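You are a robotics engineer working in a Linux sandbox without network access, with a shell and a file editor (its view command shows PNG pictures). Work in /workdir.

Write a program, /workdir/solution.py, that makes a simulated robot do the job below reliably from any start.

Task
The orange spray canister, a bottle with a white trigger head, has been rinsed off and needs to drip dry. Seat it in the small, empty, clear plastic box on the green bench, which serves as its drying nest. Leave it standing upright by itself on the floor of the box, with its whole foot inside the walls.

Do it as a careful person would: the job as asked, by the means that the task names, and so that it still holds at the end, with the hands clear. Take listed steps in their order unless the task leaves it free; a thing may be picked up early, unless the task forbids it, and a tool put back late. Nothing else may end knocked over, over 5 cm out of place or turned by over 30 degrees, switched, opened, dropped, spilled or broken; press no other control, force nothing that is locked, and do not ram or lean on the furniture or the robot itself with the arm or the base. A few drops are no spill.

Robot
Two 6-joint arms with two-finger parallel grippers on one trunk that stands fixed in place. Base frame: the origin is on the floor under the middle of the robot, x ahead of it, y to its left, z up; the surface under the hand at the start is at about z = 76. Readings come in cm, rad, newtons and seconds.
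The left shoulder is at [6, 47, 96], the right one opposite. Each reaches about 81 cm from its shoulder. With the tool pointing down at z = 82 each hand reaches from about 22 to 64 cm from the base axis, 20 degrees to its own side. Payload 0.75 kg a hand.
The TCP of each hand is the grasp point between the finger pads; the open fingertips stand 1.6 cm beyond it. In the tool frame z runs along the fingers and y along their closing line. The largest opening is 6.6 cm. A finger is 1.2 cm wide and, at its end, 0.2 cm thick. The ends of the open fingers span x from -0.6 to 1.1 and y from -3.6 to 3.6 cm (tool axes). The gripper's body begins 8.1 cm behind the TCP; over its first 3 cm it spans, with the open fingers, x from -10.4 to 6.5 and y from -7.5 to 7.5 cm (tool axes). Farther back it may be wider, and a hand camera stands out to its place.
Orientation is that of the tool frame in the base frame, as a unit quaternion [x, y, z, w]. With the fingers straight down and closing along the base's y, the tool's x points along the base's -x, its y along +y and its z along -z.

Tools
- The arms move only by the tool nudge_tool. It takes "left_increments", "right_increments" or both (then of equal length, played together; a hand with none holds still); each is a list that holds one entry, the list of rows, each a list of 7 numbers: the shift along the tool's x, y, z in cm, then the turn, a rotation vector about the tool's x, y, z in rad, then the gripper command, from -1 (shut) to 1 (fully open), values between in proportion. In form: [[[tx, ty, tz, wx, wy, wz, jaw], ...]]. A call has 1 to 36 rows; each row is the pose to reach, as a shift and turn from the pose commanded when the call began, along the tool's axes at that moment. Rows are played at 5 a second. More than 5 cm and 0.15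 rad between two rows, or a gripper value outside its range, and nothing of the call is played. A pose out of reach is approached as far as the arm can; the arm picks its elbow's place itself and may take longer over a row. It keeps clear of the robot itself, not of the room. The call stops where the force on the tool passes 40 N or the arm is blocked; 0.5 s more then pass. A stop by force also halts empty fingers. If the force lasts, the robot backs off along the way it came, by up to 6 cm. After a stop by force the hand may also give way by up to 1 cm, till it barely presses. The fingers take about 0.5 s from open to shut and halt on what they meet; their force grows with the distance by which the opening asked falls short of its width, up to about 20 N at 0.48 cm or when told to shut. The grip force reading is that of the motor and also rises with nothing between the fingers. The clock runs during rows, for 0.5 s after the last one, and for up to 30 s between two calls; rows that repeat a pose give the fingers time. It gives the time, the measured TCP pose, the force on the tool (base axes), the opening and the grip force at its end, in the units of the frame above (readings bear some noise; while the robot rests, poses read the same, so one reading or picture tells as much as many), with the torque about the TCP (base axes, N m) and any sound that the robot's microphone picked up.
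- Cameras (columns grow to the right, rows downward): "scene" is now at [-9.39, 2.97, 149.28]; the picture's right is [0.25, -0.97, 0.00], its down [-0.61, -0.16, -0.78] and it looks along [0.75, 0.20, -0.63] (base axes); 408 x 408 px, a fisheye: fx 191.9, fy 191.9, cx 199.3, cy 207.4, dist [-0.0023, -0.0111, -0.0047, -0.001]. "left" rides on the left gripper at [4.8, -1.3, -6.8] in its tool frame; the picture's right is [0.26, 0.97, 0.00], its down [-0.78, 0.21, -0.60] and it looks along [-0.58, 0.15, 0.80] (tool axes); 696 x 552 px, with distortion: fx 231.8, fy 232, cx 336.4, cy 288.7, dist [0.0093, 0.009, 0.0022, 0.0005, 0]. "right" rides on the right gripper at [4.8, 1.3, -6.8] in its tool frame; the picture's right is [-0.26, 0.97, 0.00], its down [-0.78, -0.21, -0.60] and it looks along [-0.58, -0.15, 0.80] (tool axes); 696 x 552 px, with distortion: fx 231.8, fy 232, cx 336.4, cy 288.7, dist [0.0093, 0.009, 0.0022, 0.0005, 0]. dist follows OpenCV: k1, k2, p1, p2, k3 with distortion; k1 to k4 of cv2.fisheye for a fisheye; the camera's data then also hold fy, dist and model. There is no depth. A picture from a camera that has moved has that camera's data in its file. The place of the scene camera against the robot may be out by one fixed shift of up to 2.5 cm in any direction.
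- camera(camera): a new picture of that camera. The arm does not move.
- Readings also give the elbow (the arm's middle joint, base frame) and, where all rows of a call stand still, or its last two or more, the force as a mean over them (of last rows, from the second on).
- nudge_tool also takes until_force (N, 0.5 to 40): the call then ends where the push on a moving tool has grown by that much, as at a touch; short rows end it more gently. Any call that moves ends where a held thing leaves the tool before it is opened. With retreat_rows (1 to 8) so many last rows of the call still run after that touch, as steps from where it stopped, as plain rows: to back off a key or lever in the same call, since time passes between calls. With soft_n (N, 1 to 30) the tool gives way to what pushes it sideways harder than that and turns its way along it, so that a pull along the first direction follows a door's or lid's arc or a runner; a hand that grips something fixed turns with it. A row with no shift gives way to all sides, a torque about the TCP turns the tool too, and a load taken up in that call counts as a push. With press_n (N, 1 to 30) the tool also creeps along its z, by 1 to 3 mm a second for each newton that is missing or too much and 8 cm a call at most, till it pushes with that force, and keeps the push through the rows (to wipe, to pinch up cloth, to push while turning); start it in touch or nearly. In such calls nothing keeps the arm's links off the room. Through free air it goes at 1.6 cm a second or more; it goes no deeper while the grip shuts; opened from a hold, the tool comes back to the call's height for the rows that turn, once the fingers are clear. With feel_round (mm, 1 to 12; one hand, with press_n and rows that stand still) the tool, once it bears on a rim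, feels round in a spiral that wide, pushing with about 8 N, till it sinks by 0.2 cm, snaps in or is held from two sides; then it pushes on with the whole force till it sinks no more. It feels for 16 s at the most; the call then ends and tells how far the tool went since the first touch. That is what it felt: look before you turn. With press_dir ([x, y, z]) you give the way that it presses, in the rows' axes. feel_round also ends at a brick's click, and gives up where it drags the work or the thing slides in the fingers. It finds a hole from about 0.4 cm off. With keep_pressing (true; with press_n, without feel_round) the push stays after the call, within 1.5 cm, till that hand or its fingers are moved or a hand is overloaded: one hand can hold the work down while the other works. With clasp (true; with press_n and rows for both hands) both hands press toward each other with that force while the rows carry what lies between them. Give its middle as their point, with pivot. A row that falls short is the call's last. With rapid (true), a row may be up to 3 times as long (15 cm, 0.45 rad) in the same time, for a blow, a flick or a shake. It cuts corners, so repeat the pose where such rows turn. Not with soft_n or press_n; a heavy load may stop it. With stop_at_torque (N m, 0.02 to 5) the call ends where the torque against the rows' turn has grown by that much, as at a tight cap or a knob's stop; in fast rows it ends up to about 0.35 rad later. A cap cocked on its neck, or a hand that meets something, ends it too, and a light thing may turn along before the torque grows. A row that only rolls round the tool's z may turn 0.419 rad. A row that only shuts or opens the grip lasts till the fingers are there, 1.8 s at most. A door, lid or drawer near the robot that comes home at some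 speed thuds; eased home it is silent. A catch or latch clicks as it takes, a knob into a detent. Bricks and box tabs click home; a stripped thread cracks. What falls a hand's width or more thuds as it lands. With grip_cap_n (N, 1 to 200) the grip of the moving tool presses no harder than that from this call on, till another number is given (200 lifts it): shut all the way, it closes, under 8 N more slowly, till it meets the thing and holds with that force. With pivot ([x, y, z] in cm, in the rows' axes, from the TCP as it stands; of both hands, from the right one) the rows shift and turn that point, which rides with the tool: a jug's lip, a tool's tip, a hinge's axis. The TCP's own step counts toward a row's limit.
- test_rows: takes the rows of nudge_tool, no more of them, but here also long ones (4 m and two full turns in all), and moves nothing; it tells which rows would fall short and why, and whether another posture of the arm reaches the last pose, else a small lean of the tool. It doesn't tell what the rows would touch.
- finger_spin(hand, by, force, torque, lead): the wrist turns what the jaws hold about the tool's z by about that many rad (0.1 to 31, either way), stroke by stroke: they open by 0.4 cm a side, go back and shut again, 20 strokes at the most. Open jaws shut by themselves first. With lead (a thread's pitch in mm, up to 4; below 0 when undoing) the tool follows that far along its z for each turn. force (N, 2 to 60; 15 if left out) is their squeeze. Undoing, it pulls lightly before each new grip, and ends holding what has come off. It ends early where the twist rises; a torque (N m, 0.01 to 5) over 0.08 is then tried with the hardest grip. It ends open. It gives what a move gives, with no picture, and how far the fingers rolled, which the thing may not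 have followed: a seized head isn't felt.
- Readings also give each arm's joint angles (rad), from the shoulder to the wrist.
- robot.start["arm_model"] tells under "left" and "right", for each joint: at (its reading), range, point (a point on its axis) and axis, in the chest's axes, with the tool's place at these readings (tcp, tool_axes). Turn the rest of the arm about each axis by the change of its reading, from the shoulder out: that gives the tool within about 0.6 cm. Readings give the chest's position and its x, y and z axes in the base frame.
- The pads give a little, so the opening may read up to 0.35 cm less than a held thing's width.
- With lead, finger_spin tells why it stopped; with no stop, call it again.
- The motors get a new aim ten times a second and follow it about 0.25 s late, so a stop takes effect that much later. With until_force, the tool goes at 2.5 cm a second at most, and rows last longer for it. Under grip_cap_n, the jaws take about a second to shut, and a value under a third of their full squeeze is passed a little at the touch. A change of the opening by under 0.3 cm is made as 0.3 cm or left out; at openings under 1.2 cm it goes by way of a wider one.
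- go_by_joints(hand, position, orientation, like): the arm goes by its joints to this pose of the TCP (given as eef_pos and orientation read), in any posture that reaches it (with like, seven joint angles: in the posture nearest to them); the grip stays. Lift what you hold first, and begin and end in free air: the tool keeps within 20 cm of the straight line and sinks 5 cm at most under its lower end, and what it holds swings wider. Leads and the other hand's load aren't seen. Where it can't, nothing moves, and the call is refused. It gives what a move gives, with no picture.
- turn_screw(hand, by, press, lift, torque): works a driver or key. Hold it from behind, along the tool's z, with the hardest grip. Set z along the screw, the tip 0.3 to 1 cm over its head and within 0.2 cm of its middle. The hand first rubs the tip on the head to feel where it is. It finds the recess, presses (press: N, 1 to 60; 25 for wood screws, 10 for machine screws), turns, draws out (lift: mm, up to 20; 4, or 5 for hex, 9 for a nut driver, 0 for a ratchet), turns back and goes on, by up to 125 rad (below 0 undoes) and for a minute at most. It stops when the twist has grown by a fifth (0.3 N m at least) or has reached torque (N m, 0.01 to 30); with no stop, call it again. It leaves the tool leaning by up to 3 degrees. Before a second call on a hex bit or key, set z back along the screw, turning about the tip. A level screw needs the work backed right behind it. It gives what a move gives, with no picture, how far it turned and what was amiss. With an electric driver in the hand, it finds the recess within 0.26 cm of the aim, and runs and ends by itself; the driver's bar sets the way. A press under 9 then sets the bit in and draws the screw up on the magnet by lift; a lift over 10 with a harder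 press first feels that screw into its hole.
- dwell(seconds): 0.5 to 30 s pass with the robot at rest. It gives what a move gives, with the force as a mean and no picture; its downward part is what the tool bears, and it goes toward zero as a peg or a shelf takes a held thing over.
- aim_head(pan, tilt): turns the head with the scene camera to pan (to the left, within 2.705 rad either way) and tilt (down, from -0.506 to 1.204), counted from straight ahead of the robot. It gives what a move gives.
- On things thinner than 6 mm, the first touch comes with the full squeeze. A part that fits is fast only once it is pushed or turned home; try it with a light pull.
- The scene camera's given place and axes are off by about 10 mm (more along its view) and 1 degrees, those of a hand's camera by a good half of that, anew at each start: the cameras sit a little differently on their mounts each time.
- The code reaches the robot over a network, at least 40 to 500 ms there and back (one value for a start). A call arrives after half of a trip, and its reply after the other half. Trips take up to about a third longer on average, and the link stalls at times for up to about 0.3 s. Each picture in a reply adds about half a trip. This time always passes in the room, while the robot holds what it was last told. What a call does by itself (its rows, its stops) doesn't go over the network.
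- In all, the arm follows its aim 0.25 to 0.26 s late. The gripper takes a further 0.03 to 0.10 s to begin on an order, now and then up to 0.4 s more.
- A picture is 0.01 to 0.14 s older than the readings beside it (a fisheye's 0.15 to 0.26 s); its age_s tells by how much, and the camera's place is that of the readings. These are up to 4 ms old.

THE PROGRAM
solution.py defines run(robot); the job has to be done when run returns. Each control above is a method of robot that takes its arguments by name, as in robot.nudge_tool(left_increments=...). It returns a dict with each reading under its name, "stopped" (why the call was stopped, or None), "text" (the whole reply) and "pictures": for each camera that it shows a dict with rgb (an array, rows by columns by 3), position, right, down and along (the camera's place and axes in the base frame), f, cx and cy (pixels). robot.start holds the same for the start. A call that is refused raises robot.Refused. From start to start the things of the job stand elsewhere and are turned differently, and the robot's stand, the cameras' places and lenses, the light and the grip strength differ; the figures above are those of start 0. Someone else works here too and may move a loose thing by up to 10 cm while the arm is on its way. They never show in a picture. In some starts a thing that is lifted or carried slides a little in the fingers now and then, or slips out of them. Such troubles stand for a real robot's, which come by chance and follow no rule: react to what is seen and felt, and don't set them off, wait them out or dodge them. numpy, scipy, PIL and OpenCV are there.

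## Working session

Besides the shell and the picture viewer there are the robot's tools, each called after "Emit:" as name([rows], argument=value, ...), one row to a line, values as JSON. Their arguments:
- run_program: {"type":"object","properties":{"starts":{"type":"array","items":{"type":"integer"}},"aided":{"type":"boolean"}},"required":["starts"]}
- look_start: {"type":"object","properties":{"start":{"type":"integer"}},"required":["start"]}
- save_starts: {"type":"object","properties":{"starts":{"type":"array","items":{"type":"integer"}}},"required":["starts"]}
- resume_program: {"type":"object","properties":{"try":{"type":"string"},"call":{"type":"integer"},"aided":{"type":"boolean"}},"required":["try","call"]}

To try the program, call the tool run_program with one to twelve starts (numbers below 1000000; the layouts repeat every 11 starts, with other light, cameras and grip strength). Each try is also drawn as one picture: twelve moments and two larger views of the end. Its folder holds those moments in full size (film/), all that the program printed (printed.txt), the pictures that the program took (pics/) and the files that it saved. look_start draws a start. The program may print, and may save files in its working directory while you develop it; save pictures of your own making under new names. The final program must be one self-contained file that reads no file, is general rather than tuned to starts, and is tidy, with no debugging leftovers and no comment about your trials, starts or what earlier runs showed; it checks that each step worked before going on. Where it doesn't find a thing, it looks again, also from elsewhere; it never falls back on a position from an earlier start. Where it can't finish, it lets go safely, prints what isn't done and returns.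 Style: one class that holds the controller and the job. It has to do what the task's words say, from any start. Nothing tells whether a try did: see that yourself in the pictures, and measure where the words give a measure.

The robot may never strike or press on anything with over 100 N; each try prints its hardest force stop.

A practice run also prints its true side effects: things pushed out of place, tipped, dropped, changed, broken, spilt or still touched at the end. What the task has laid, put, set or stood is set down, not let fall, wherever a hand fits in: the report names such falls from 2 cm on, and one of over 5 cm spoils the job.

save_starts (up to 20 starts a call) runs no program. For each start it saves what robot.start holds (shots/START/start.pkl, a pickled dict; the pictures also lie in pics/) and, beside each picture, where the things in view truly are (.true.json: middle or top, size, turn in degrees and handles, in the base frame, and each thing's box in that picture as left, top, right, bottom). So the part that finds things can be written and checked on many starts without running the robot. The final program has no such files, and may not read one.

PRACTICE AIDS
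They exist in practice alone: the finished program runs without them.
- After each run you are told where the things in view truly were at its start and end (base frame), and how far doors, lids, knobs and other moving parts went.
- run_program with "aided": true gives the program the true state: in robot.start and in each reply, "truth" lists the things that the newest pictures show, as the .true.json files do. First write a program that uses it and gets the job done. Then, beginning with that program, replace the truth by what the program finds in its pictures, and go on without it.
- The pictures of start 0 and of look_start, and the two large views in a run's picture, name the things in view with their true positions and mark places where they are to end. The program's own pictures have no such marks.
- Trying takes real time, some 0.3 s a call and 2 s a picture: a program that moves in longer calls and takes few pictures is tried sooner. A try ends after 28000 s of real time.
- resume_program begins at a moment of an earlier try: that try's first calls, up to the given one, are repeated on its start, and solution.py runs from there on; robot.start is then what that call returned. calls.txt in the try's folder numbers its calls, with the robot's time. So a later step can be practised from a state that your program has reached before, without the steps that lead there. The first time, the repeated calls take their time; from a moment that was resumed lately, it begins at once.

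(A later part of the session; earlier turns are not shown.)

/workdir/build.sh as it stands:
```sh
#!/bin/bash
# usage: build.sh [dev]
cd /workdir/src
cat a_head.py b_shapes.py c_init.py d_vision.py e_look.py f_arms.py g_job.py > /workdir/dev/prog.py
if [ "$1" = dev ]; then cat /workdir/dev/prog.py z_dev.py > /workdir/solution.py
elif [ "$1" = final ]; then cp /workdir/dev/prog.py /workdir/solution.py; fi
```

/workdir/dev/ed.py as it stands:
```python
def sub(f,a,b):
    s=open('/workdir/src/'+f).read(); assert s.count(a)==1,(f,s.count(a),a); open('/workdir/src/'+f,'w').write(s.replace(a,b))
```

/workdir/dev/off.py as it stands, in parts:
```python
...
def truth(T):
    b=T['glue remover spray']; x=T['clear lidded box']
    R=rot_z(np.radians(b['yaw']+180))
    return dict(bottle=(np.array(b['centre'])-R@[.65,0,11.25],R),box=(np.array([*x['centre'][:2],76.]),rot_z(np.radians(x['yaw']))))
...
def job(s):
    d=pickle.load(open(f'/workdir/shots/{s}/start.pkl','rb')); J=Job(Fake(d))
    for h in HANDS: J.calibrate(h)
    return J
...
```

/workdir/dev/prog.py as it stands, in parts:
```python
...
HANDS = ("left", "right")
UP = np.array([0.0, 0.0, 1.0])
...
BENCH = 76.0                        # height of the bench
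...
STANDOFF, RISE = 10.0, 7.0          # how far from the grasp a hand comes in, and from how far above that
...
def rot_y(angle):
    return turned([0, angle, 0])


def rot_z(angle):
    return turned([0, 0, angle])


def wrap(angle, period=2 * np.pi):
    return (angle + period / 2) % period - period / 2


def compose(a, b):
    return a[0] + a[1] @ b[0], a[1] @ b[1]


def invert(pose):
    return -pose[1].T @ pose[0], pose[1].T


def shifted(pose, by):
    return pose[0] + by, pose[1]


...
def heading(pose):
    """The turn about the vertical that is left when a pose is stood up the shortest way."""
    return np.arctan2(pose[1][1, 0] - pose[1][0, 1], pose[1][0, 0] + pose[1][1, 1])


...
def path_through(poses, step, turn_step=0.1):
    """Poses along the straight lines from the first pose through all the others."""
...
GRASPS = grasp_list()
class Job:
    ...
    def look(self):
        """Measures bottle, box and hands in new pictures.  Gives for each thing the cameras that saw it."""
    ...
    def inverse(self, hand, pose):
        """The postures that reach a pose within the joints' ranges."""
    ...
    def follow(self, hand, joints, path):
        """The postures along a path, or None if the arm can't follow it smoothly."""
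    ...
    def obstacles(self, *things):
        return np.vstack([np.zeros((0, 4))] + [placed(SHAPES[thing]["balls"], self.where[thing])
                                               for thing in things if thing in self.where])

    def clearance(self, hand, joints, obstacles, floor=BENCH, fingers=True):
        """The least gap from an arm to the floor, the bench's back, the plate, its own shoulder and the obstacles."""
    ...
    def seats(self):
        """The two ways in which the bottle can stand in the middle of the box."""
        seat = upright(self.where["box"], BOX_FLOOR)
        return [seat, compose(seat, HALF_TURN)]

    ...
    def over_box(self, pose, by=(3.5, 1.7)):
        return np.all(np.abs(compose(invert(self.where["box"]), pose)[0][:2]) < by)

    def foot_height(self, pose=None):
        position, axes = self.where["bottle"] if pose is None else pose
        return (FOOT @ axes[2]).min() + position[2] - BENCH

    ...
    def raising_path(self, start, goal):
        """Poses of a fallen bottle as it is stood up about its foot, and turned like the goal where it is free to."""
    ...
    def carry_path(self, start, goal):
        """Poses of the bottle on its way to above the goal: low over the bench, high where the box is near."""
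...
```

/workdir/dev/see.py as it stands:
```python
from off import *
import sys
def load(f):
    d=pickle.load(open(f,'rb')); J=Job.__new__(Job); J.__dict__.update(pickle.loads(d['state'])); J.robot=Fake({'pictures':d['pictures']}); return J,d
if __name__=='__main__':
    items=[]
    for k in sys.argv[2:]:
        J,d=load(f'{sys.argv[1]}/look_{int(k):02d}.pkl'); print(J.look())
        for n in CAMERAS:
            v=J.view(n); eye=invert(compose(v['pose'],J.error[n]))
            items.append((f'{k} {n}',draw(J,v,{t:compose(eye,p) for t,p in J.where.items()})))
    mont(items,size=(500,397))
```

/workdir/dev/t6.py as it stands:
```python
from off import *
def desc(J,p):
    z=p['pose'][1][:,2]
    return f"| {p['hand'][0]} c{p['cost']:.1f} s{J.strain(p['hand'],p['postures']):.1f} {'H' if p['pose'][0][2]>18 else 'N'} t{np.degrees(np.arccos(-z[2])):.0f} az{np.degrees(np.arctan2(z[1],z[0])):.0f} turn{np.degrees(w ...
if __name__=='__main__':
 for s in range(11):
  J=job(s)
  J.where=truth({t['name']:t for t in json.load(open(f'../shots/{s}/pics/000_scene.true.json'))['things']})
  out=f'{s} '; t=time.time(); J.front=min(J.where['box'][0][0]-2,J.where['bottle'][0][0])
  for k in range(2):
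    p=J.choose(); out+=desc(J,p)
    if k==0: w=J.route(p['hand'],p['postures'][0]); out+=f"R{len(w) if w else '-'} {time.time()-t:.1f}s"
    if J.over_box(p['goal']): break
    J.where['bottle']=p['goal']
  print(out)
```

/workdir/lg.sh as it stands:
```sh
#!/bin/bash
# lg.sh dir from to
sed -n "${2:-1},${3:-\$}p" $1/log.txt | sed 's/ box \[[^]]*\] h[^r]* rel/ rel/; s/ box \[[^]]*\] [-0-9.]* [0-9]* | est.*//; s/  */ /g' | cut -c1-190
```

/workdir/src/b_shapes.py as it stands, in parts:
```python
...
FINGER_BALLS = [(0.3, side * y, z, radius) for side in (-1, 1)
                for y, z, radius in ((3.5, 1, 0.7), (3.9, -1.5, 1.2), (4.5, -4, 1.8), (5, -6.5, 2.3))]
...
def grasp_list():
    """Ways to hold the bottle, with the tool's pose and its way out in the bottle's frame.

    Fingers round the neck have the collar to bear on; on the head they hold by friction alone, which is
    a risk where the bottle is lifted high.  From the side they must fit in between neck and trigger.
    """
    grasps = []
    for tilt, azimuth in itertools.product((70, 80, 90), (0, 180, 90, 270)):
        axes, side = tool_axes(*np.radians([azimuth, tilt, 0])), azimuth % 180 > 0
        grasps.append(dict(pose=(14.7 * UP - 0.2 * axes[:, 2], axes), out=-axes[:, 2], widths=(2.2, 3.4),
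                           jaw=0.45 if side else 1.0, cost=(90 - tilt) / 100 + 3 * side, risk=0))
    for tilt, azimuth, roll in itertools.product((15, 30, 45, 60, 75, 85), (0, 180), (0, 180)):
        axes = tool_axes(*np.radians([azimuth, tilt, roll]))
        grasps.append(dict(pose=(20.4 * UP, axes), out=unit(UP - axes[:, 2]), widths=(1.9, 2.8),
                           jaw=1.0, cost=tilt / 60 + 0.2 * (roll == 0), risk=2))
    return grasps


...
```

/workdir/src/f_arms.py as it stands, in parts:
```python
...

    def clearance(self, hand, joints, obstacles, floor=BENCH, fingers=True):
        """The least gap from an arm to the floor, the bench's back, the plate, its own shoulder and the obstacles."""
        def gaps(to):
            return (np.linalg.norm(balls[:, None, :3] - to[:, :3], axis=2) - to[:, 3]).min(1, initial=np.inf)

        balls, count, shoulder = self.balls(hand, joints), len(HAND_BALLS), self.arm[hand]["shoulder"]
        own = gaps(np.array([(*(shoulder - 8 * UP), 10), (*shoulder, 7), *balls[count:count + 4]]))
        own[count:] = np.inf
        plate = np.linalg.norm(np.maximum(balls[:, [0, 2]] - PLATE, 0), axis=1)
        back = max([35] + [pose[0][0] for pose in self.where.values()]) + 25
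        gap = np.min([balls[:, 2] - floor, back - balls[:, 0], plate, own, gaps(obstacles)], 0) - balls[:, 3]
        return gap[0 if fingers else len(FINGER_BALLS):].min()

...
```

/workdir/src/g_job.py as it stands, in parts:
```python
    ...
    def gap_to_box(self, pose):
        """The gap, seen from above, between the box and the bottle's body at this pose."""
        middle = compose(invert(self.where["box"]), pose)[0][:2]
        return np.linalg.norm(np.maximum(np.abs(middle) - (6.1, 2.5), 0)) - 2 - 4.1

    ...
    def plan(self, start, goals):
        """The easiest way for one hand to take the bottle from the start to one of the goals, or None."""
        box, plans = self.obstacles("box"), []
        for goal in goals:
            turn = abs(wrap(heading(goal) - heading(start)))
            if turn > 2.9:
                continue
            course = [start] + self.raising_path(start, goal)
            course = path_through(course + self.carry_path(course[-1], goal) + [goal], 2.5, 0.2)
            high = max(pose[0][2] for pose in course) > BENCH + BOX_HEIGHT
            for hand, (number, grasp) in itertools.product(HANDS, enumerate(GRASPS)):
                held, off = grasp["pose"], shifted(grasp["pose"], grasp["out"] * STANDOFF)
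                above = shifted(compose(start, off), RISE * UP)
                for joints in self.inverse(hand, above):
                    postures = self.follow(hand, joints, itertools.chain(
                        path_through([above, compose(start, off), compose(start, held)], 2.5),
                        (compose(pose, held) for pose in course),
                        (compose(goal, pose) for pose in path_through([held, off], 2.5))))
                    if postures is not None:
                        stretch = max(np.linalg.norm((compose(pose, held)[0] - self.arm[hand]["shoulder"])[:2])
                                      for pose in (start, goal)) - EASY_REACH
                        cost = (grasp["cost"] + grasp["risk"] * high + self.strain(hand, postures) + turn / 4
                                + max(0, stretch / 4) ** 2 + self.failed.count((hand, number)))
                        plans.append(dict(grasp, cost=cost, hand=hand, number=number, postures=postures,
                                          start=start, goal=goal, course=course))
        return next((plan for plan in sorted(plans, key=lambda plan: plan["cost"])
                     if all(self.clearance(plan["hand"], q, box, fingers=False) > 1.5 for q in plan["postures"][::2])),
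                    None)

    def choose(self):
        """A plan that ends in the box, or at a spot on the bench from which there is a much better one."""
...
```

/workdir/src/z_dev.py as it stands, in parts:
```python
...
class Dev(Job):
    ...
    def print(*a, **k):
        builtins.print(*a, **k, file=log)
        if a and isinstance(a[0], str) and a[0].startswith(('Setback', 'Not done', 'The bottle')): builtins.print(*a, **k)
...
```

```bash
cd /workdir; ./lg.sh runs/010_start8 1 62 | cut -c1-140 | grep -v -e '^L' 
```

```text
 #1 l 3 t=55.8 [29.2 25.99 93.43] F[ 3. -6. -0.] w=6.57 g=0.1 
 bottle [30.83 25.21 79.37] h-136 l94.5 rel [25.2 2.77 3.5 ] h135 l94.5 
 TRUE [38.0, 17.0, 78.3] yaw 49.0 tilt 95 foot 74.5
PLAN left cost 6.65 grasp [-0. -0.2 14.7] [0. 1. 0.] x [ 0. 0. -1.] goal [33.1 18.95 76. ] h180 l0.0 1.6s
 #8 r J t=74.1 [36.33 -1.16 92.84] F[-11. -10. 2.] w=6.6 g=0.0 
 #9 l J t=75.1 [29.33 25.87 96.96] F[ 3. 2. -16.] w=6.57 g=0.1 
 #10 l J t=76.8 [40.49 20.16 91.25] F[-9. 8. 4.] w=6.57 g=0.1 
 #11 l J t=78.5 [47.61 16.98 90.51] F[-11. 8. 1.] w=6.57 g=0.0 
 #12 l J t=80.1 [47.84 15.28 95.15] F[-14. 11. -4.] w=6.57 g=0.0 
 #13 l J t=81.8 [ 41.79 15.77 104.2 ] F[-14. 14. -10.] w=6.57 g=0.0 
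 #14 l J t=82.8 [42.26 15.19 94.74] F[-17. 14. -6.] w=6.57 g=0.2 
 #16 l 2 t=84.1 [42.28 15.17 94.69] F[-18. 15. -5.] w=4.77 g=0.0 
 bottle [30.52 25.37 79.34] h-136 l94.4 rel [25.07 2.87 3.41] h135 l94.3 
 TRUE [38.0, 17.0, 78.3] yaw 49.0 tilt 95 foot 74.5
 #20 l 5 t=87.7 [41.98 15.22 88.82] F[ 4. -4. 5.] w=4.77 g=0.1 
 bottle [30.69 25.19 79.12] h-136 l94.2 rel [25.07 2.92 3.11] h135 l93.9 
 TRUE [38.0, 17.0, 78.3] yaw 49.0 tilt 95 foot 74.5
 #24 l 5 t=91.7 [41.51 15.35 82.12] F[ 5. -3. 5.] w=4.77 g=0.1 
 bottle [30.61 25.26 79.23] h-137 l94.4 rel [25.06 2.83 3.27] h134 l94.2 tcp [ 0.04 -4.23 14.71] z [-0.01 1. 0.01]
 TRUE [38.0, 17.0, 78.3] yaw 49.0 tilt 95 foot 74.5
 #28 l 3 t=93.7 [41.02 15.3 78.27] F[ 4. -5. 6.] w=4.77 g=0.0 
 bottle [30.64 25.14 79.16] h-137 l93.9 rel [25.03 2.84 3.19] h134 l93.7 tcp [ 0.12 -0.4 14.6 ] z [ 0.02 1. -0. ]
 TRUE [38.0, 17.0, 78.3] yaw 49.0 tilt 95 foot 74.5
 #32 l 7 t=96.8 [41.02 15.34 78.09] F[-1. 1. 6.] w=2.76 g=32.4 
 #33 l 14 t=100.2 [36.56 15.34 83.59] F[ 13. -12. -8.] w=2.7 g=31.3 
 #34 l 2 t=101.1 [36.87 14.99 85.16] F[ 9. -5. -11.] w=2.7 g=30.5 
 bottle [29.73 25.64 77.98] h-149 l61.1 rel [25.54 3.6 1.92] h122 l60.8 tcp [-0.04 -0.03 14.8 ] z [ 0.04 1. -0.05]
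 TRUE [34.5, 16.9, 83.5] yaw 34.0 tilt 61 foot 75.5
 #38 l 14 t=106.2 [32.44 18.5 91.33] F[ 10. -8. -12.] w=2.61 g=28.2 
 bottle [30.8 21.66 77. ] h-164 l13.7 rel [21.49 2.69 0.97] h107 l13.4 tcp [-0.01 0.22 14.85] z [ 0.05 0.93 -0.36]
 TRUE [31.0, 19.2, 88.1] yaw 18.0 tilt 13 foot 76.2
 #42 l 15 t=111.3 [29.18 26.02 92.86] F[ 3. -2. 0.] w=2.61 g=28.5 
 #43 l 2 t=112.2 [28.89 26.34 91.52] F[ 3. -2. 1.] w=2.61 g=28.0 
 bottle [28.88 26.32 76.7 ] h179 l1.2 rel [26.13 4.33 0.63] h89 l1.2 tcp [-0.06 0.3 14.87] z [ 0.03 0.93 -0.35]
 TRUE [27.9, 26.5, 88.0] yaw 1.0 tilt 2 foot 76.6
 #47 l 3 t=114.8 [28.54 26.35 92.97] F[ 6. 2. -14.] w=2.61 g=28.5 
 bottle [28.45 26.74 78.03] h178 l1.7 rel [26.52 5.08 1.99] h89 l1.3 tcp [-0.09 0.33 14.92] z [-0. 0.94 -0.35]
 TRUE [27.4, 26.6, 89.4] yaw 1.0 tilt 2 foot 78.0
 #51 l 11 t=118.8 [32.24 18.93 94.2 ] F[-12. 7. -2.] w=2.61 g=28.1 
 #52 l 1 t=119.5 [32.78 18.63 93.9 ] F[-11. 7. -2.] w=2.61 g=28.1 
 bottle [33.04 18.96 78.93] h179 l0.5 rel [18.84 0.39 2.93] h90 l0.4 tcp [-0.04 0.34 14.92] z [-0. 0.94 -0.35]
 TRUE [31.9, 18.9, 90.3] yaw 3.0 tilt 1 foot 79.0
 #56 l 7 t=122.8 [33.39 18.37 90.78] F[ 2. -2. 4.] w=2.61 g=28.8 
 bottle [33.86 18.67 75.95] h180 l1.1 rel [18.57 -0.46 -0.05] h91 l1.5 tcp [-0.07 0.31 14.89] z [ 0.02 0.94 -0.35]
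 TRUE [32.5, 18.6, 87.2] yaw 3.0 tilt 0 foot 76.0
 #60 l 1 t=125.1 [33.38 18.38 90.77] F[-2. 0. 6.] w=2.61 g=27.9 
 #61 l 7 t=127.5 [33.3 18.44 90.52] F[2. 0. 3.] w=4.62 g=0.1 
 #62 l 11 t=130.2 [33.43 26.74 99.68] F[ -1. -2. -10.] w=4.62 g=0.0 
 bottle [33.61 18.71 75.96] h-178 l0.5 rel [18.56 -0.38 -0.14] h92 l0.9 
 TRUE [32.5, 18.6, 87.2] yaw 3.0 tilt 0 foot 76.0
```

Emit:
resume_program(try="006_start16", call=35, aided=true)

```text
start 16: the program ran to its end; ended at 120 s after 36 calls; force stops 0; side effects: none; picture: runs/011_start16/film.png
truly, at the start (base frame, cm): glue remover spray middle [26.8, 17.0, 87.2], turned 94.0 degrees; sample box top [33.0, 0.0, 76.4], turned -90.0 degrees; glue remover spray trigger middle [27.0, 14.0, 94.0], turned to -0.0 degrees (shut 0.0, open 20.0); clear lidded box middle [33.0, 0.0, 79.0], turned -90.0 degrees; plastic cover middle [49.9, 29.4, 77.6], turned -94.0 degrees; plastic cover middle [51.3, 29.2, 77.6], turned -94.0 degrees; plastic cover middle [52.8, 29.1, 77.6], turned -94.0 degrees; plastic cover middle [49.8, 13.0, 77.6], turned -90.0 degrees; plastic cover middle [54.3, 29.3, 77.6], turned -94.0 degrees; plastic cover middle [51.3, 13.1, 77.6], turned -90.0 degrees; plastic cover middle [55.8, 29.1, 77.6], turned -94.0 degrees; plastic cover middle [52.8, 13.0, 77.6], turned -90.0 degrees; hand roller middle [51.0, -8.8, 77.2], turned -90.0 degrees; plastic cover middle [57.2, 28.8, 77.6], turned -94.0 degrees; grooved jig number 7 middle [56.5, 29.0, 76.8], turned -94.0 degrees; plastic cover middle [54.3, 13.0, 77.6], turned -90.0 degrees
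truly, at the end (base frame, cm): glue remover spray middle [34.3, -5.0, 82.0], turned 155.0 degrees; glue remover spray trigger middle [35.9, -12.2, 80.9], turned to -0.0 degrees (shut 0.0, open 20.0); roller wheel middle [51.0, -15.0, 77.5], turned to 0.4 degrees (shut 0.0, open 360.0); hand roller middle [51.0, -8.8, 77.2], turned -90.0 degrees; clear lidded box middle [34.3, -0.4, 79.0], turned -79.0 degrees; press ram middle [62.0, -33.0, 87.5], slid to 0.0 (shut 0.0, open 2.8); clear key middle [61.0, -7.2, 78.6], slid to -0.0 (shut 0.0, open 0.2); press lever middle [60.9, -37.0, 107.8], turned to -0.0 degrees (shut 0.0, open 80.0); plus-one key middle [61.0, -3.3, 78.6], slid to -0.0 (shut 0.0, open 0.2); strip counter middle [63.0, -5.0, 77.3], turned -90.0 degrees; plastic cover middle [49.8, 13.0, 77.6], turned -90.0 degrees; plastic cover middle [51.3, 13.1, 77.6], turned -90.0 degrees; right-hand length of amber tape middle [71.8, 10.0, 116.1], its own corners [[71.8, 11.5, 106.6], [71.8, 8.5, 106.6], [71.8, 8.5, 125.6], [71.8, 11.5, 125.6]], 3% lying open; plastic cover middle [52.8, 13.0, 77.6], turned -90.0 degrees; plastic cover middle [54.3, 13.0, 77.6], turned -90.0 degrees; plastic cover middle [55.8, 12.8, 77.6], turned -90.0 degrees
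truly, parts that move: glue remover spray trigger turns from 0 (shut) to 20 (open) degrees: -0 at the start, -0 to -0 on the way, -0 at the end; roller wheel turns from 0 (shut) to 360 (open) degrees: 0.4 at the start, 0.4 to 0.4 on the way, 0.4 at the end; press ram slides from 0 (shut) to 28 (open) mm: 0 at the start, 0 to 0 on the way, 0 at the end; clear key slides from 0 (shut) to 2 (open) mm: -0 at the start, -0 to -0 on the way, -0 at the end; plus-one key slides from 0 (shut) to 2 (open) mm: -0 at the start, -0 to -0 on the way, -0 at the end; press lever turns from 0 (shut) to 80 (open) degrees: -0 at the start, -0 to -0 on the way, -0 at the end
Setback: no hand can take the bottle
Setback: no hand can take the bottle
Setback: no hand can take the bottle
Setback: no hand can take the bottle
Setback: no hand can take the bottle
Setback: no hand can take the bottle
Setback: no hand can take the bottle
Setback: no hand can take the bottle
Setback: no hand can take the bottle
Setback: no hand can take the bottle
Not done: the bottle isn't seated in the box.
```

```bash
cd /workdir; ./lg.sh runs/011_start16 1 7 | cut -c1-160; cd dev; cat > t9.py <<'E'
from see import *
from t6 import desc
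J,d=load('../runs/011_start16/look_01.pkl'); J.look(); b=J.where['bottle']; print(b, J.foot_height(), compose(invert(J.where['box']),b))
print('over',J.over_box(b,(7.5,3.5)))
for g in J.seats():
  print('turn',np.degrees(wrap(heading(g)-heading(b))))
  c=[b]+J.raising_path(b,g); c=path_through(c+J.carry_path(c[-1],g)+[g],2.5,.2)
  for h in HANDS:
    for n,G in enumerate(GRASPS[:12]):
      held,off=G['pose'],shifted(G['pose'],G['out']*STANDOFF); ab=shifted(compose(b,off),RISE*UP)
      for q in J.inverse(h,ab):
        P=path_through([ab,compose(b,off),compose(b,held)],2.5)+[compose(p,held) for p in c]
        k=next((k for k in range(1,len(P)+1) if J.follow(h,q,P[:k]) is None),None)
        if k is None:
          Q=J.follow(h,q,P); print(h,n,G['pose'][1][:,2],'ok',min(J.clearance(h,x,J.obstacles('box'),fingers=False) for x in Q))
        elif k>8: print(h,n,G['pose'][1][:,2],'stops',k,len(P))
E
python3 t9.py; python3 see.py ../runs/011_start16 1
```

```text
L0 #6 35.9s bot/l:0.82(90) bot/r:0.77(132) bot/s:0.66(65) box/l:0.66(48) box/r:0.78(64) box/s:0.51(40)
 bottle [31.72 6.39 80.31] h-61 l76.9 rel [ 6.63 -0.49 4.26] h-164 l76.9 
 TRUE [34.3, -5.0, 82.0] yaw 155.0 tilt 76 foot 73.9
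Setback: no hand can take the bottle
L1 #9 1.9s bot/l:0.83(91) bot/r:0.76(130) bot/s:0.66(65) box/l:0.68(54) box/r:0.81(66) box/s:0.52(41)
 bottle [31.83 6.38 80.3 ] h-61 l76.8 rel [ 6.63 -0.5 4.25] h-164 l76.8 
 TRUE [34.3, -5.0, 82.0] yaw 155.0 tilt 76 foot 73.9
(array([31.83,  6.38, 80.3 ]), array([[ 0.43,  0.9 ,  0.08],
       [-0.17,  0.17, -0.97],
       [-0.89,  0.4 ,  0.23]])) 0.572043204378673 (array([ 6.63, -0.5 ,  4.25]), array([[-0.27, -0.04, -0.96],
       [-0.38, -0.92,  0.14],
       [-0.89,  0.4 ,  0.23]]))
over True
turn 164.1593479829052
left 8 [1. 0. 0.] stops 15 48
right 0 [ 0.94  0.   -0.34] stops 19 48
right 0 [ 0.94  0.   -0.34] stops 16 48
right 2 [ 0.    0.94 -0.34] stops 17 48
right 4 [ 0.98  0.   -0.17] stops 17 48
right 4 [ 0.98  0.   -0.17] stops 15 48
right 8 [1. 0. 0.] stops 16 48
right 8 [1. 0. 0.] stops 13 48
turn -15.84065201709481
left 8 [1. 0. 0.] stops 15 27
right 0 [ 0.94  0.   -0.34] stops 19 27
right 0 [ 0.94  0.   -0.34] stops 16 27
right 2 [ 0.    0.94 -0.34] stops 17 27
right 4 [ 0.98  0.   -0.17] stops 17 27
right 4 [ 0.98  0.   -0.17] stops 15 27
right 8 [1. 0. 0.] stops 16 27
right 8 [1. 0. 0.] stops 13 27
{'bottle': {'left', 'right', 'scene'}, 'box': {'left', 'right', 'scene'}}
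```

View /workdir/pics/m.png

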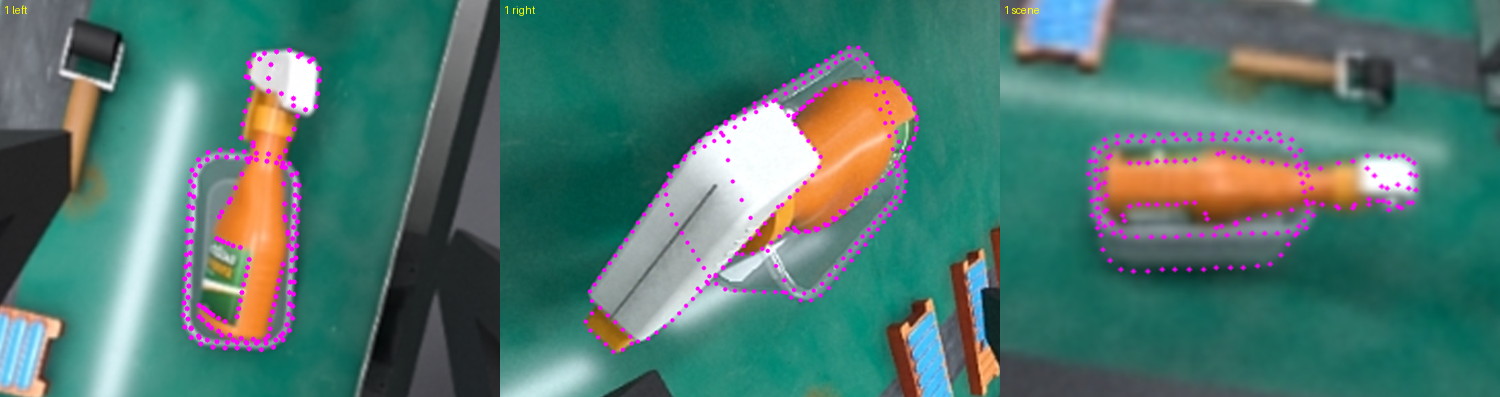

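```bash
cd /workdir/dev; sed -i 's/for n,G in enumerate(GRASPS\[:12\])/for n,G in list(enumerate(GRASPS))[12:]/; s/for g in J.seats():/for g in J.seats()[1:]:/; s/elif k>8: print(h,n,G\[.pose.\]\[1\]\[:,2\],.stops.,k,len(P))/else: Q=J.follow(h,q,P[:k-1]); print(h,n,G["pose"][1][:,2],"stops",k,len(P),Q[-1],J.inverse(h,P[k-1]))/' t9.py; python3 t9.py | tail -n +8 | cut -c1-200
```

```text
right 12 [ 0.26  0.   -0.97] stops 24 27 [ 1.1   0.78  0.67 -0.15  1.81  2.4 ] []
right 12 [ 0.26  0.   -0.97] stops 3 27 [ 0.23  0.17  2.38 -1.64 -1.04 -2.93] [array([0.23, 0.25, 2.38, 1.56, 1.04, 0.11])]
right 13 [ 0.26  0.   -0.97] stops 3 27 [ 0.23  0.17  2.38  1.5   1.04 -2.93] [array([ 0.23,  0.25,  2.38, -1.59, -1.04,  0.11])]
right 13 [ 0.26  0.   -0.97] stops 16 27 [ 0.88  0.11  1.9  -2.85 -0.7   1.94] [array([ 0.92,  0.15,  1.8 ,  0.17,  0.81, -1.06])]
right 14 [-0.26  0.   -0.97] ok 0.5647445498303512
right 15 [-0.26  0.   -0.97] ok -2.3846738461706707
right 16 [ 0.5   0.   -0.87] stops 23 27 [ 1.15  0.86  0.55 -0.31  1.98  2.39] []
right 16 [ 0.5   0.   -0.87] stops 13 27 [ 0.87  0.1   2.04 -2.89 -0.53 -1.21] [array([0.92, 0.11, 1.95, 0.09, 0.65, 2.11])]
right 17 [ 0.5   0.   -0.87] stops 23 27 [ 1.15  0.86  0.55 -0.31  1.98 -0.76] []
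right 17 [ 0.5   0.   -0.87] stops 13 27 [ 0.87  0.1   2.04 -2.89 -0.53  1.94] [array([ 0.92,  0.11,  1.95,  0.09,  0.65, -1.03])]
right 19 [-0.5   0.   -0.87] ok -5.014177861191385
right 20 [ 0.71  0.   -0.71] stops 8 27 [0.78 0.23 2.22 1.29 0.24 0.84] [array([0.82, 0.18, 2.18, 0.64, 0.25, 1.52]), array([ 0.82,  0.18,  2.18, -2.5 , -0.25, -1.62])]
right 20 [ 0.71  0.   -0.71] stops 8 27 [ 0.78  0.23  2.22 -1.85 -0.24 -2.3 ] [array([0.82, 0.18, 2.18, 0.64, 0.25, 1.52]), array([ 0.82,  0.18,  2.18, -2.5 , -0.25, -1.62])]
right 21 [ 0.71  0.   -0.71] stops 8 27 [ 0.78  0.23  2.22  1.29  0.24 -2.3 ] [array([ 0.82,  0.18,  2.18,  0.64,  0.25, -1.62]), array([ 0.82,  0.18,  2.18, -2.5 , -0.25,  1.52])]
right 21 [ 0.71  0.   -0.71] stops 8 27 [ 0.78  0.23  2.22 -1.85 -0.24  0.84] [array([ 0.82,  0.18,  2.18,  0.64,  0.25, -1.62]), array([ 0.82,  0.18,  2.18, -2.5 , -0.25,  1.52])]
right 23 [-0.71  0.   -0.71] ok -8.010729176451576
right 24 [ 0.87  0.   -0.5 ] stops 20 27 [ 1.21  0.82  0.74 -0.56  2.02  2.42] []
right 25 [ 0.87  0.   -0.5 ] stops 20 27 [ 1.21  0.82  0.74 -0.56  2.02 -0.72] []
right 28 [ 0.97  0.   -0.26] stops 18 27 [ 1.22  0.77  0.92 -0.63  1.98  2.5 ] []
right 28 [ 0.97  0.   -0.26] stops 16 27 [ 1.2   0.59  1.23  2.57 -1.72 -0.52] [array([ 1.21,  0.68,  1.09, -0.6 ,  1.85,  2.57])]
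right 29 [ 0.97  0.   -0.26] stops 18 27 [ 1.22  0.77  0.92 -0.63  1.98 -0.64] []
right 29 [ 0.97  0.   -0.26] stops 16 27 [ 1.2   0.59  1.23  2.57 -1.72  2.62] [array([ 1.21,  0.68,  1.09, -0.6 ,  1.85, -0.57])]
right 32 [ 1.    0.   -0.09] stops 17 27 [ 1.23  0.8   0.95 -0.7   2.02  2.54] []
right 32 [ 1.    0.   -0.09] stops 14 27 [ 1.2   0.57  1.35  2.54 -1.64 -0.44] [array([ 1.21,  0.64,  1.23, -0.62,  1.76,  2.66])]
right 33 [ 1.    0.   -0.09] stops 17 27 [ 1.23  0.8   0.95 -0.7   2.02 -0.61] []
right 33 [ 1.    0.   -0.09] stops 14 27 [ 1.2   0.57  1.35  2.54 -1.64  2.7 ] [array([ 1.21,  0.64,  1.23, -0.62,  1.76, -0.48])]
```

```bash
cd /workdir/dev; python3 - <<'E'
from ed import sub
sub('f_arms.py','floor=BENCH, fingers=True):','floor=BENCH, finger_allowance=0.0):')
sub('f_arms.py','''        return gap[0 if fingers else len(FINGER_BALLS):].min()''','''        gap[:len(FINGER_BALLS)] += finger_allowance
        return gap.min()''')
sub('g_job.py','''if all(self.clearance(plan["hand"], q, box, fingers=False) > 1.5 for q in plan["postures"][::2])),
                    None)''','''if all(self.clearance(plan["hand"], q, box, BENCH, 1.6) > 1.5 for q in plan["postures"])), None)''')
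sub('b_shapes.py','cost=(90 - tilt) / 100 + 3 * side','cost=max(80 - tilt, 2 * (tilt - 80)) / 100 + 3 * side')
sub('b_shapes.py','itertools.product((15, 30, 45, 60, 75, 85), (0, 180), (0, 180))','itertools.product((3, 15, 30, 45, 60, 75, 85), (0, 180), (0, 180))')
sub('b_shapes.py','cost=tilt / 60 + 0.2','cost=abs(tilt - 20) / 60 + 0.2')
E
../build.sh dev; cat > t10.py <<'E'
from off import *
from t6 import desc
import sys
from multiprocessing import Pool
def case(a):
    kind,k=a; rng=np.random.default_rng(k); s=int(rng.choice([0,1,2,3])); J=job(s)
    J.where=truth({t['name']:t for t in json.load(open(f'../shots/{s}/pics/000_scene.true.json'))['things']}); box=J.where['box']
    J.front=min(box[0][0]-2,J.where['bottle'][0][0])
    if kind=='box':
        d=k%2; n=(k//2)%2; roll=rng.uniform(-.45,.45)
        ax=rot_z(np.pi*d)@rot_y(1.34)@rot_z(np.pi*n+roll); b=compose(box,(rot_z(np.pi*d)@[-6.5,0,4.25],ax)); tag=f'd{d} n{n} r{roll:.1f}'
    else:
        while True:
            u=rng.uniform(-np.pi,np.pi); p=np.array([box[0][0]+rng.uniform(-7,8),rng.uniform(-15,35),79.3])
            b=(p,rot_z(u)@rot_y(np.radians(94.5))@rot_z(np.pi/2*rng.choice([-1,1])))
            pts=[shifted(b,b[1][:,2]*z) for z in (3,8,14,19)]
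            if min(J.gap_to_box(q) for q in pts)>-1 and pts[1][0][0]>box[0][0]-10: break
        tag=f'{p[:2].round()} u{np.degrees(u):.0f}'
    J.where['bottle']=b
    try: return f'{s} {tag} '+desc(J,J.choose())
    except RuntimeError as e: return f'{s} {tag} NONE'
if __name__=='__main__':
    with Pool(8) as P:
        for r in P.map(case,[('box',k) for k in range(12)]+[('bench',k) for k in range(100,130)]): print(r)
E
nproc; OMP_NUM_THREADS=1 python3 t10.py
```

```text
2
3 d0 n0 r-0.2 | r c2.0 s1.5 H t3 az180 turn12 to[ 43. -15.] cl3.3 
1 d1 n0 r0.4 NONE
3 d0 n1 r-0.2 | r c2.0 s1.5 H t3 az0 turn10 to[ 43. -15.] cl3.4 
3 d1 n1 r-0.2 NONE
2 d0 n0 r0.0 | l c6.2 s5.8 N t90 az0 turn-1 to[33.  0.] cl0.0 
2 d1 n0 r0.3 | l c9.7 s7.1 H t3 az180 turn-16 to[33. 19.] cl3.0 
1 d0 n1 r-0.1 | r c1.9 s1.4 H t3 az0 turn8 to[ 38. -10.] cl3.4 
3 d1 n1 r0.4 NONE
2 d0 n0 r0.4 NONE
1 d1 n0 r-0.2 NONE
3 d0 n1 r-0.3 | r c2.0 s1.5 H t3 az0 turn15 to[ 43. -15.] cl3.1 
0 d1 n1 r-0.0 | r c2.0 s1.8 N t90 az180 turn0 to[33. -5.] cl0.0 
3 [45. 25.] u171 | l c4.3 s0.7 N t90 az-90 turn99 to[35.  0.] cl0.7 
1 [43. 15.] u-51 NONE
1 [43. -0.] u31 NONE
2 [29. 28.] u-99 NONE
2 [37. 22.] u-45 | l c11.1 s7.8 N t90 az90 turn-45 to[37. 22.] cl0.7 
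1 [34. 29.] u-37 | l c6.1 s2.7 N t90 az90 turn-53 to[36.  7.] cl0.7 
2 [ 36. -13.] u7 NONE
0 [34. 22.] u-8 NONE
0 [35. 12.] u-21 NONE
2 [41. 34.] u15 NONE
2 [37. 10.] u4 NONE
1 [39. 18.] u-119 | l c3.9 s0.8 N t80 az90 turn29 to[36.  7.] cl0.7 
0 [33. 26.] u-152 NONE
1 [33. 16.] u-126 NONE
0 [33. 20.] u-129 NONE
2 [34. 26.] u37 NONE
0 [40. 33.] u136 NONE
0 [31. 20.] u5 NONE
1 [32. 19.] u11 NONE
1 [31. 13.] u92 | l c3.9 s0.4 N t70 az90 turn-92 to[36.  7.] cl0.8 
1 [39. 12.] u28 NONE
1 [43. 14.] u-73 NONE
3 [44. 24.] u116 | l c4.3 s0.6 N t70 az90 turn-116 to[35.  0.] cl0.8 
0 [38. 31.] u-117 | l c3.2 s0.1 N t80 az90 turn27 to[33. 14.] cl0.7 
3 [51. 22.] u103 | l c3.5 s0.0 N t70 az-90 turn-103 to[35.  0.] cl0.8 
1 [43. 24.] u-144 | l c4.1 s0.7 N t90 az-90 turn54 to[36.  7.] cl0.7 
1 [33. 24.] u11 NONE
2 [30. 31.] u-105 NONE
2 [35. 31.] u-151 NONE
2 [39. 30.] u-96 | l c3.3 s0.1 N t90 az90 turn6 to[39. 30.] cl0.7 
```

```bash
cd /workdir/dev; sed -i 's/BENCH, 1.6) > 1.5/BENCH, 1.2) > 1.5/' ../src/g_job.py; ../build.sh dev; cat > t11.py <<'E'
from off import *
def dbg(s,p,u,side):
  J=job(s); J.where=truth({t['name']:t for t in json.load(open(f'../shots/{s}/pics/000_scene.true.json'))['things']})
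  b=(np.array([*p,79.3]),rot_z(np.radians(u))@rot_y(np.radians(94.5))@rot_z(np.pi/2*side)); J.where['bottle']=b
  print('case',s,p,u)
  for yaw in np.arange(8)*np.pi/4:
    g=(np.array([*p,76.]),rot_z(yaw)); c=[b]+J.raising_path(b,g); c=path_through(c+J.carry_path(c[-1],g)+[g],2.5,.2)
    out=f'{np.degrees(wrap(heading(g)-heading(b))):.0f}: '
    for h in HANDS[:1]:
     for n,G in enumerate(GRASPS[:4]):
      held,off=G['pose'],shifted(G['pose'],G['out']*STANDOFF); ab=shifted(compose(b,off),RISE*UP)
      if ab[1][2,2]>-.7: continue
      for q in J.inverse(h,ab):
        P=path_through([ab,compose(b,off),compose(b,held)],2.5)+[compose(p,held) for p in c]+[compose(g,p) for p in path_through([held,off],2.5)]
        k=next((k for k in range(1,len(P)+1) if J.follow(h,q,P[:k]) is None),None)
        if k is None:
          Q=J.follow(h,q,P); out+=f"ok cl{min(J.clearance(h,x,J.obstacles('box'),BENCH,1.2) for x in Q):.1f} "
        else: Q=J.follow(h,q,P[:k-1]); out+=f'stop {k}/{len(P)} {Q[-1]} '
    print(out)
dbg(1,(33,16),-126,1); dbg(0,(35,12),-21,1); dbg(2,(34,26),37,1)
E
python3 t11.py
```

```text
case 1 (33, 16) -126
36: ok cl-2.0 
81: stop 28/38 [ 0.74  0.06  2.45  2.78  0.44 -2.9 ] 
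126: stop 23/38 [ 0.83  0.2   2.   -0.23  0.27  0.3 ] 
171: ok cl-2.0 
-144: stop 22/38 [ 0.81  0.4   1.67  0.11  1.65 -2.97] 
-99: stop 26/38 [ 0.74  0.69  1.26  0.25  2.06 -2.85] 
-54: stop 29/38 [ 0.56  0.83  1.15  0.66  2.12 -2.48] 
-9: ok cl-2.0 
case 0 (35, 12) -21
-69: 
-24: 
21: 
66: 
111: 
156: 
-159: 
-114: 
case 2 (34, 26) 37
-127: stop 23/38 [ 0.57  0.05  2.21  0.63  0.27 -0.82] stop 11/38 [ 0.26  0.65  1.5  -2.96 -1.21 -2.53] 
-82: stop 24/38 [ 0.66  0.01  2.29 -1.07  0.22  1.27] stop 11/38 [ 0.24  0.62  1.55 -2.94 -1.17 -2.49] 
-37: ok cl-2.6 stop 11/38 [ 0.22  0.59  1.61 -2.93 -1.14 -2.45] 
8: ok cl-2.6 stop 12/38 [ 0.22  0.5   1.71 -2.97 -1.06 -2.35] 
53: stop 35/38 [ 0.98  0.75  1.37 -0.64  2.08  2.57] stop 12/38 [ 0.19  0.46  1.79 -2.95 -1.01 -2.28] 
98: stop 27/38 [ 0.71  0.6   1.48 -0.29  2.01  2.84] stop 12/38 [ 0.16  0.42  1.87 -2.94 -0.96 -2.21] 
143: stop 22/38 [ 0.63  0.24  1.92 -0.18  1.55  2.88] stop 12/38 [ 0.14  0.37  1.95 -2.92 -0.92 -2.14] 
-172: ok cl-2.6 stop 11/38 [ 0.29  0.67  1.45 -2.97 -1.24 -2.57] 
```

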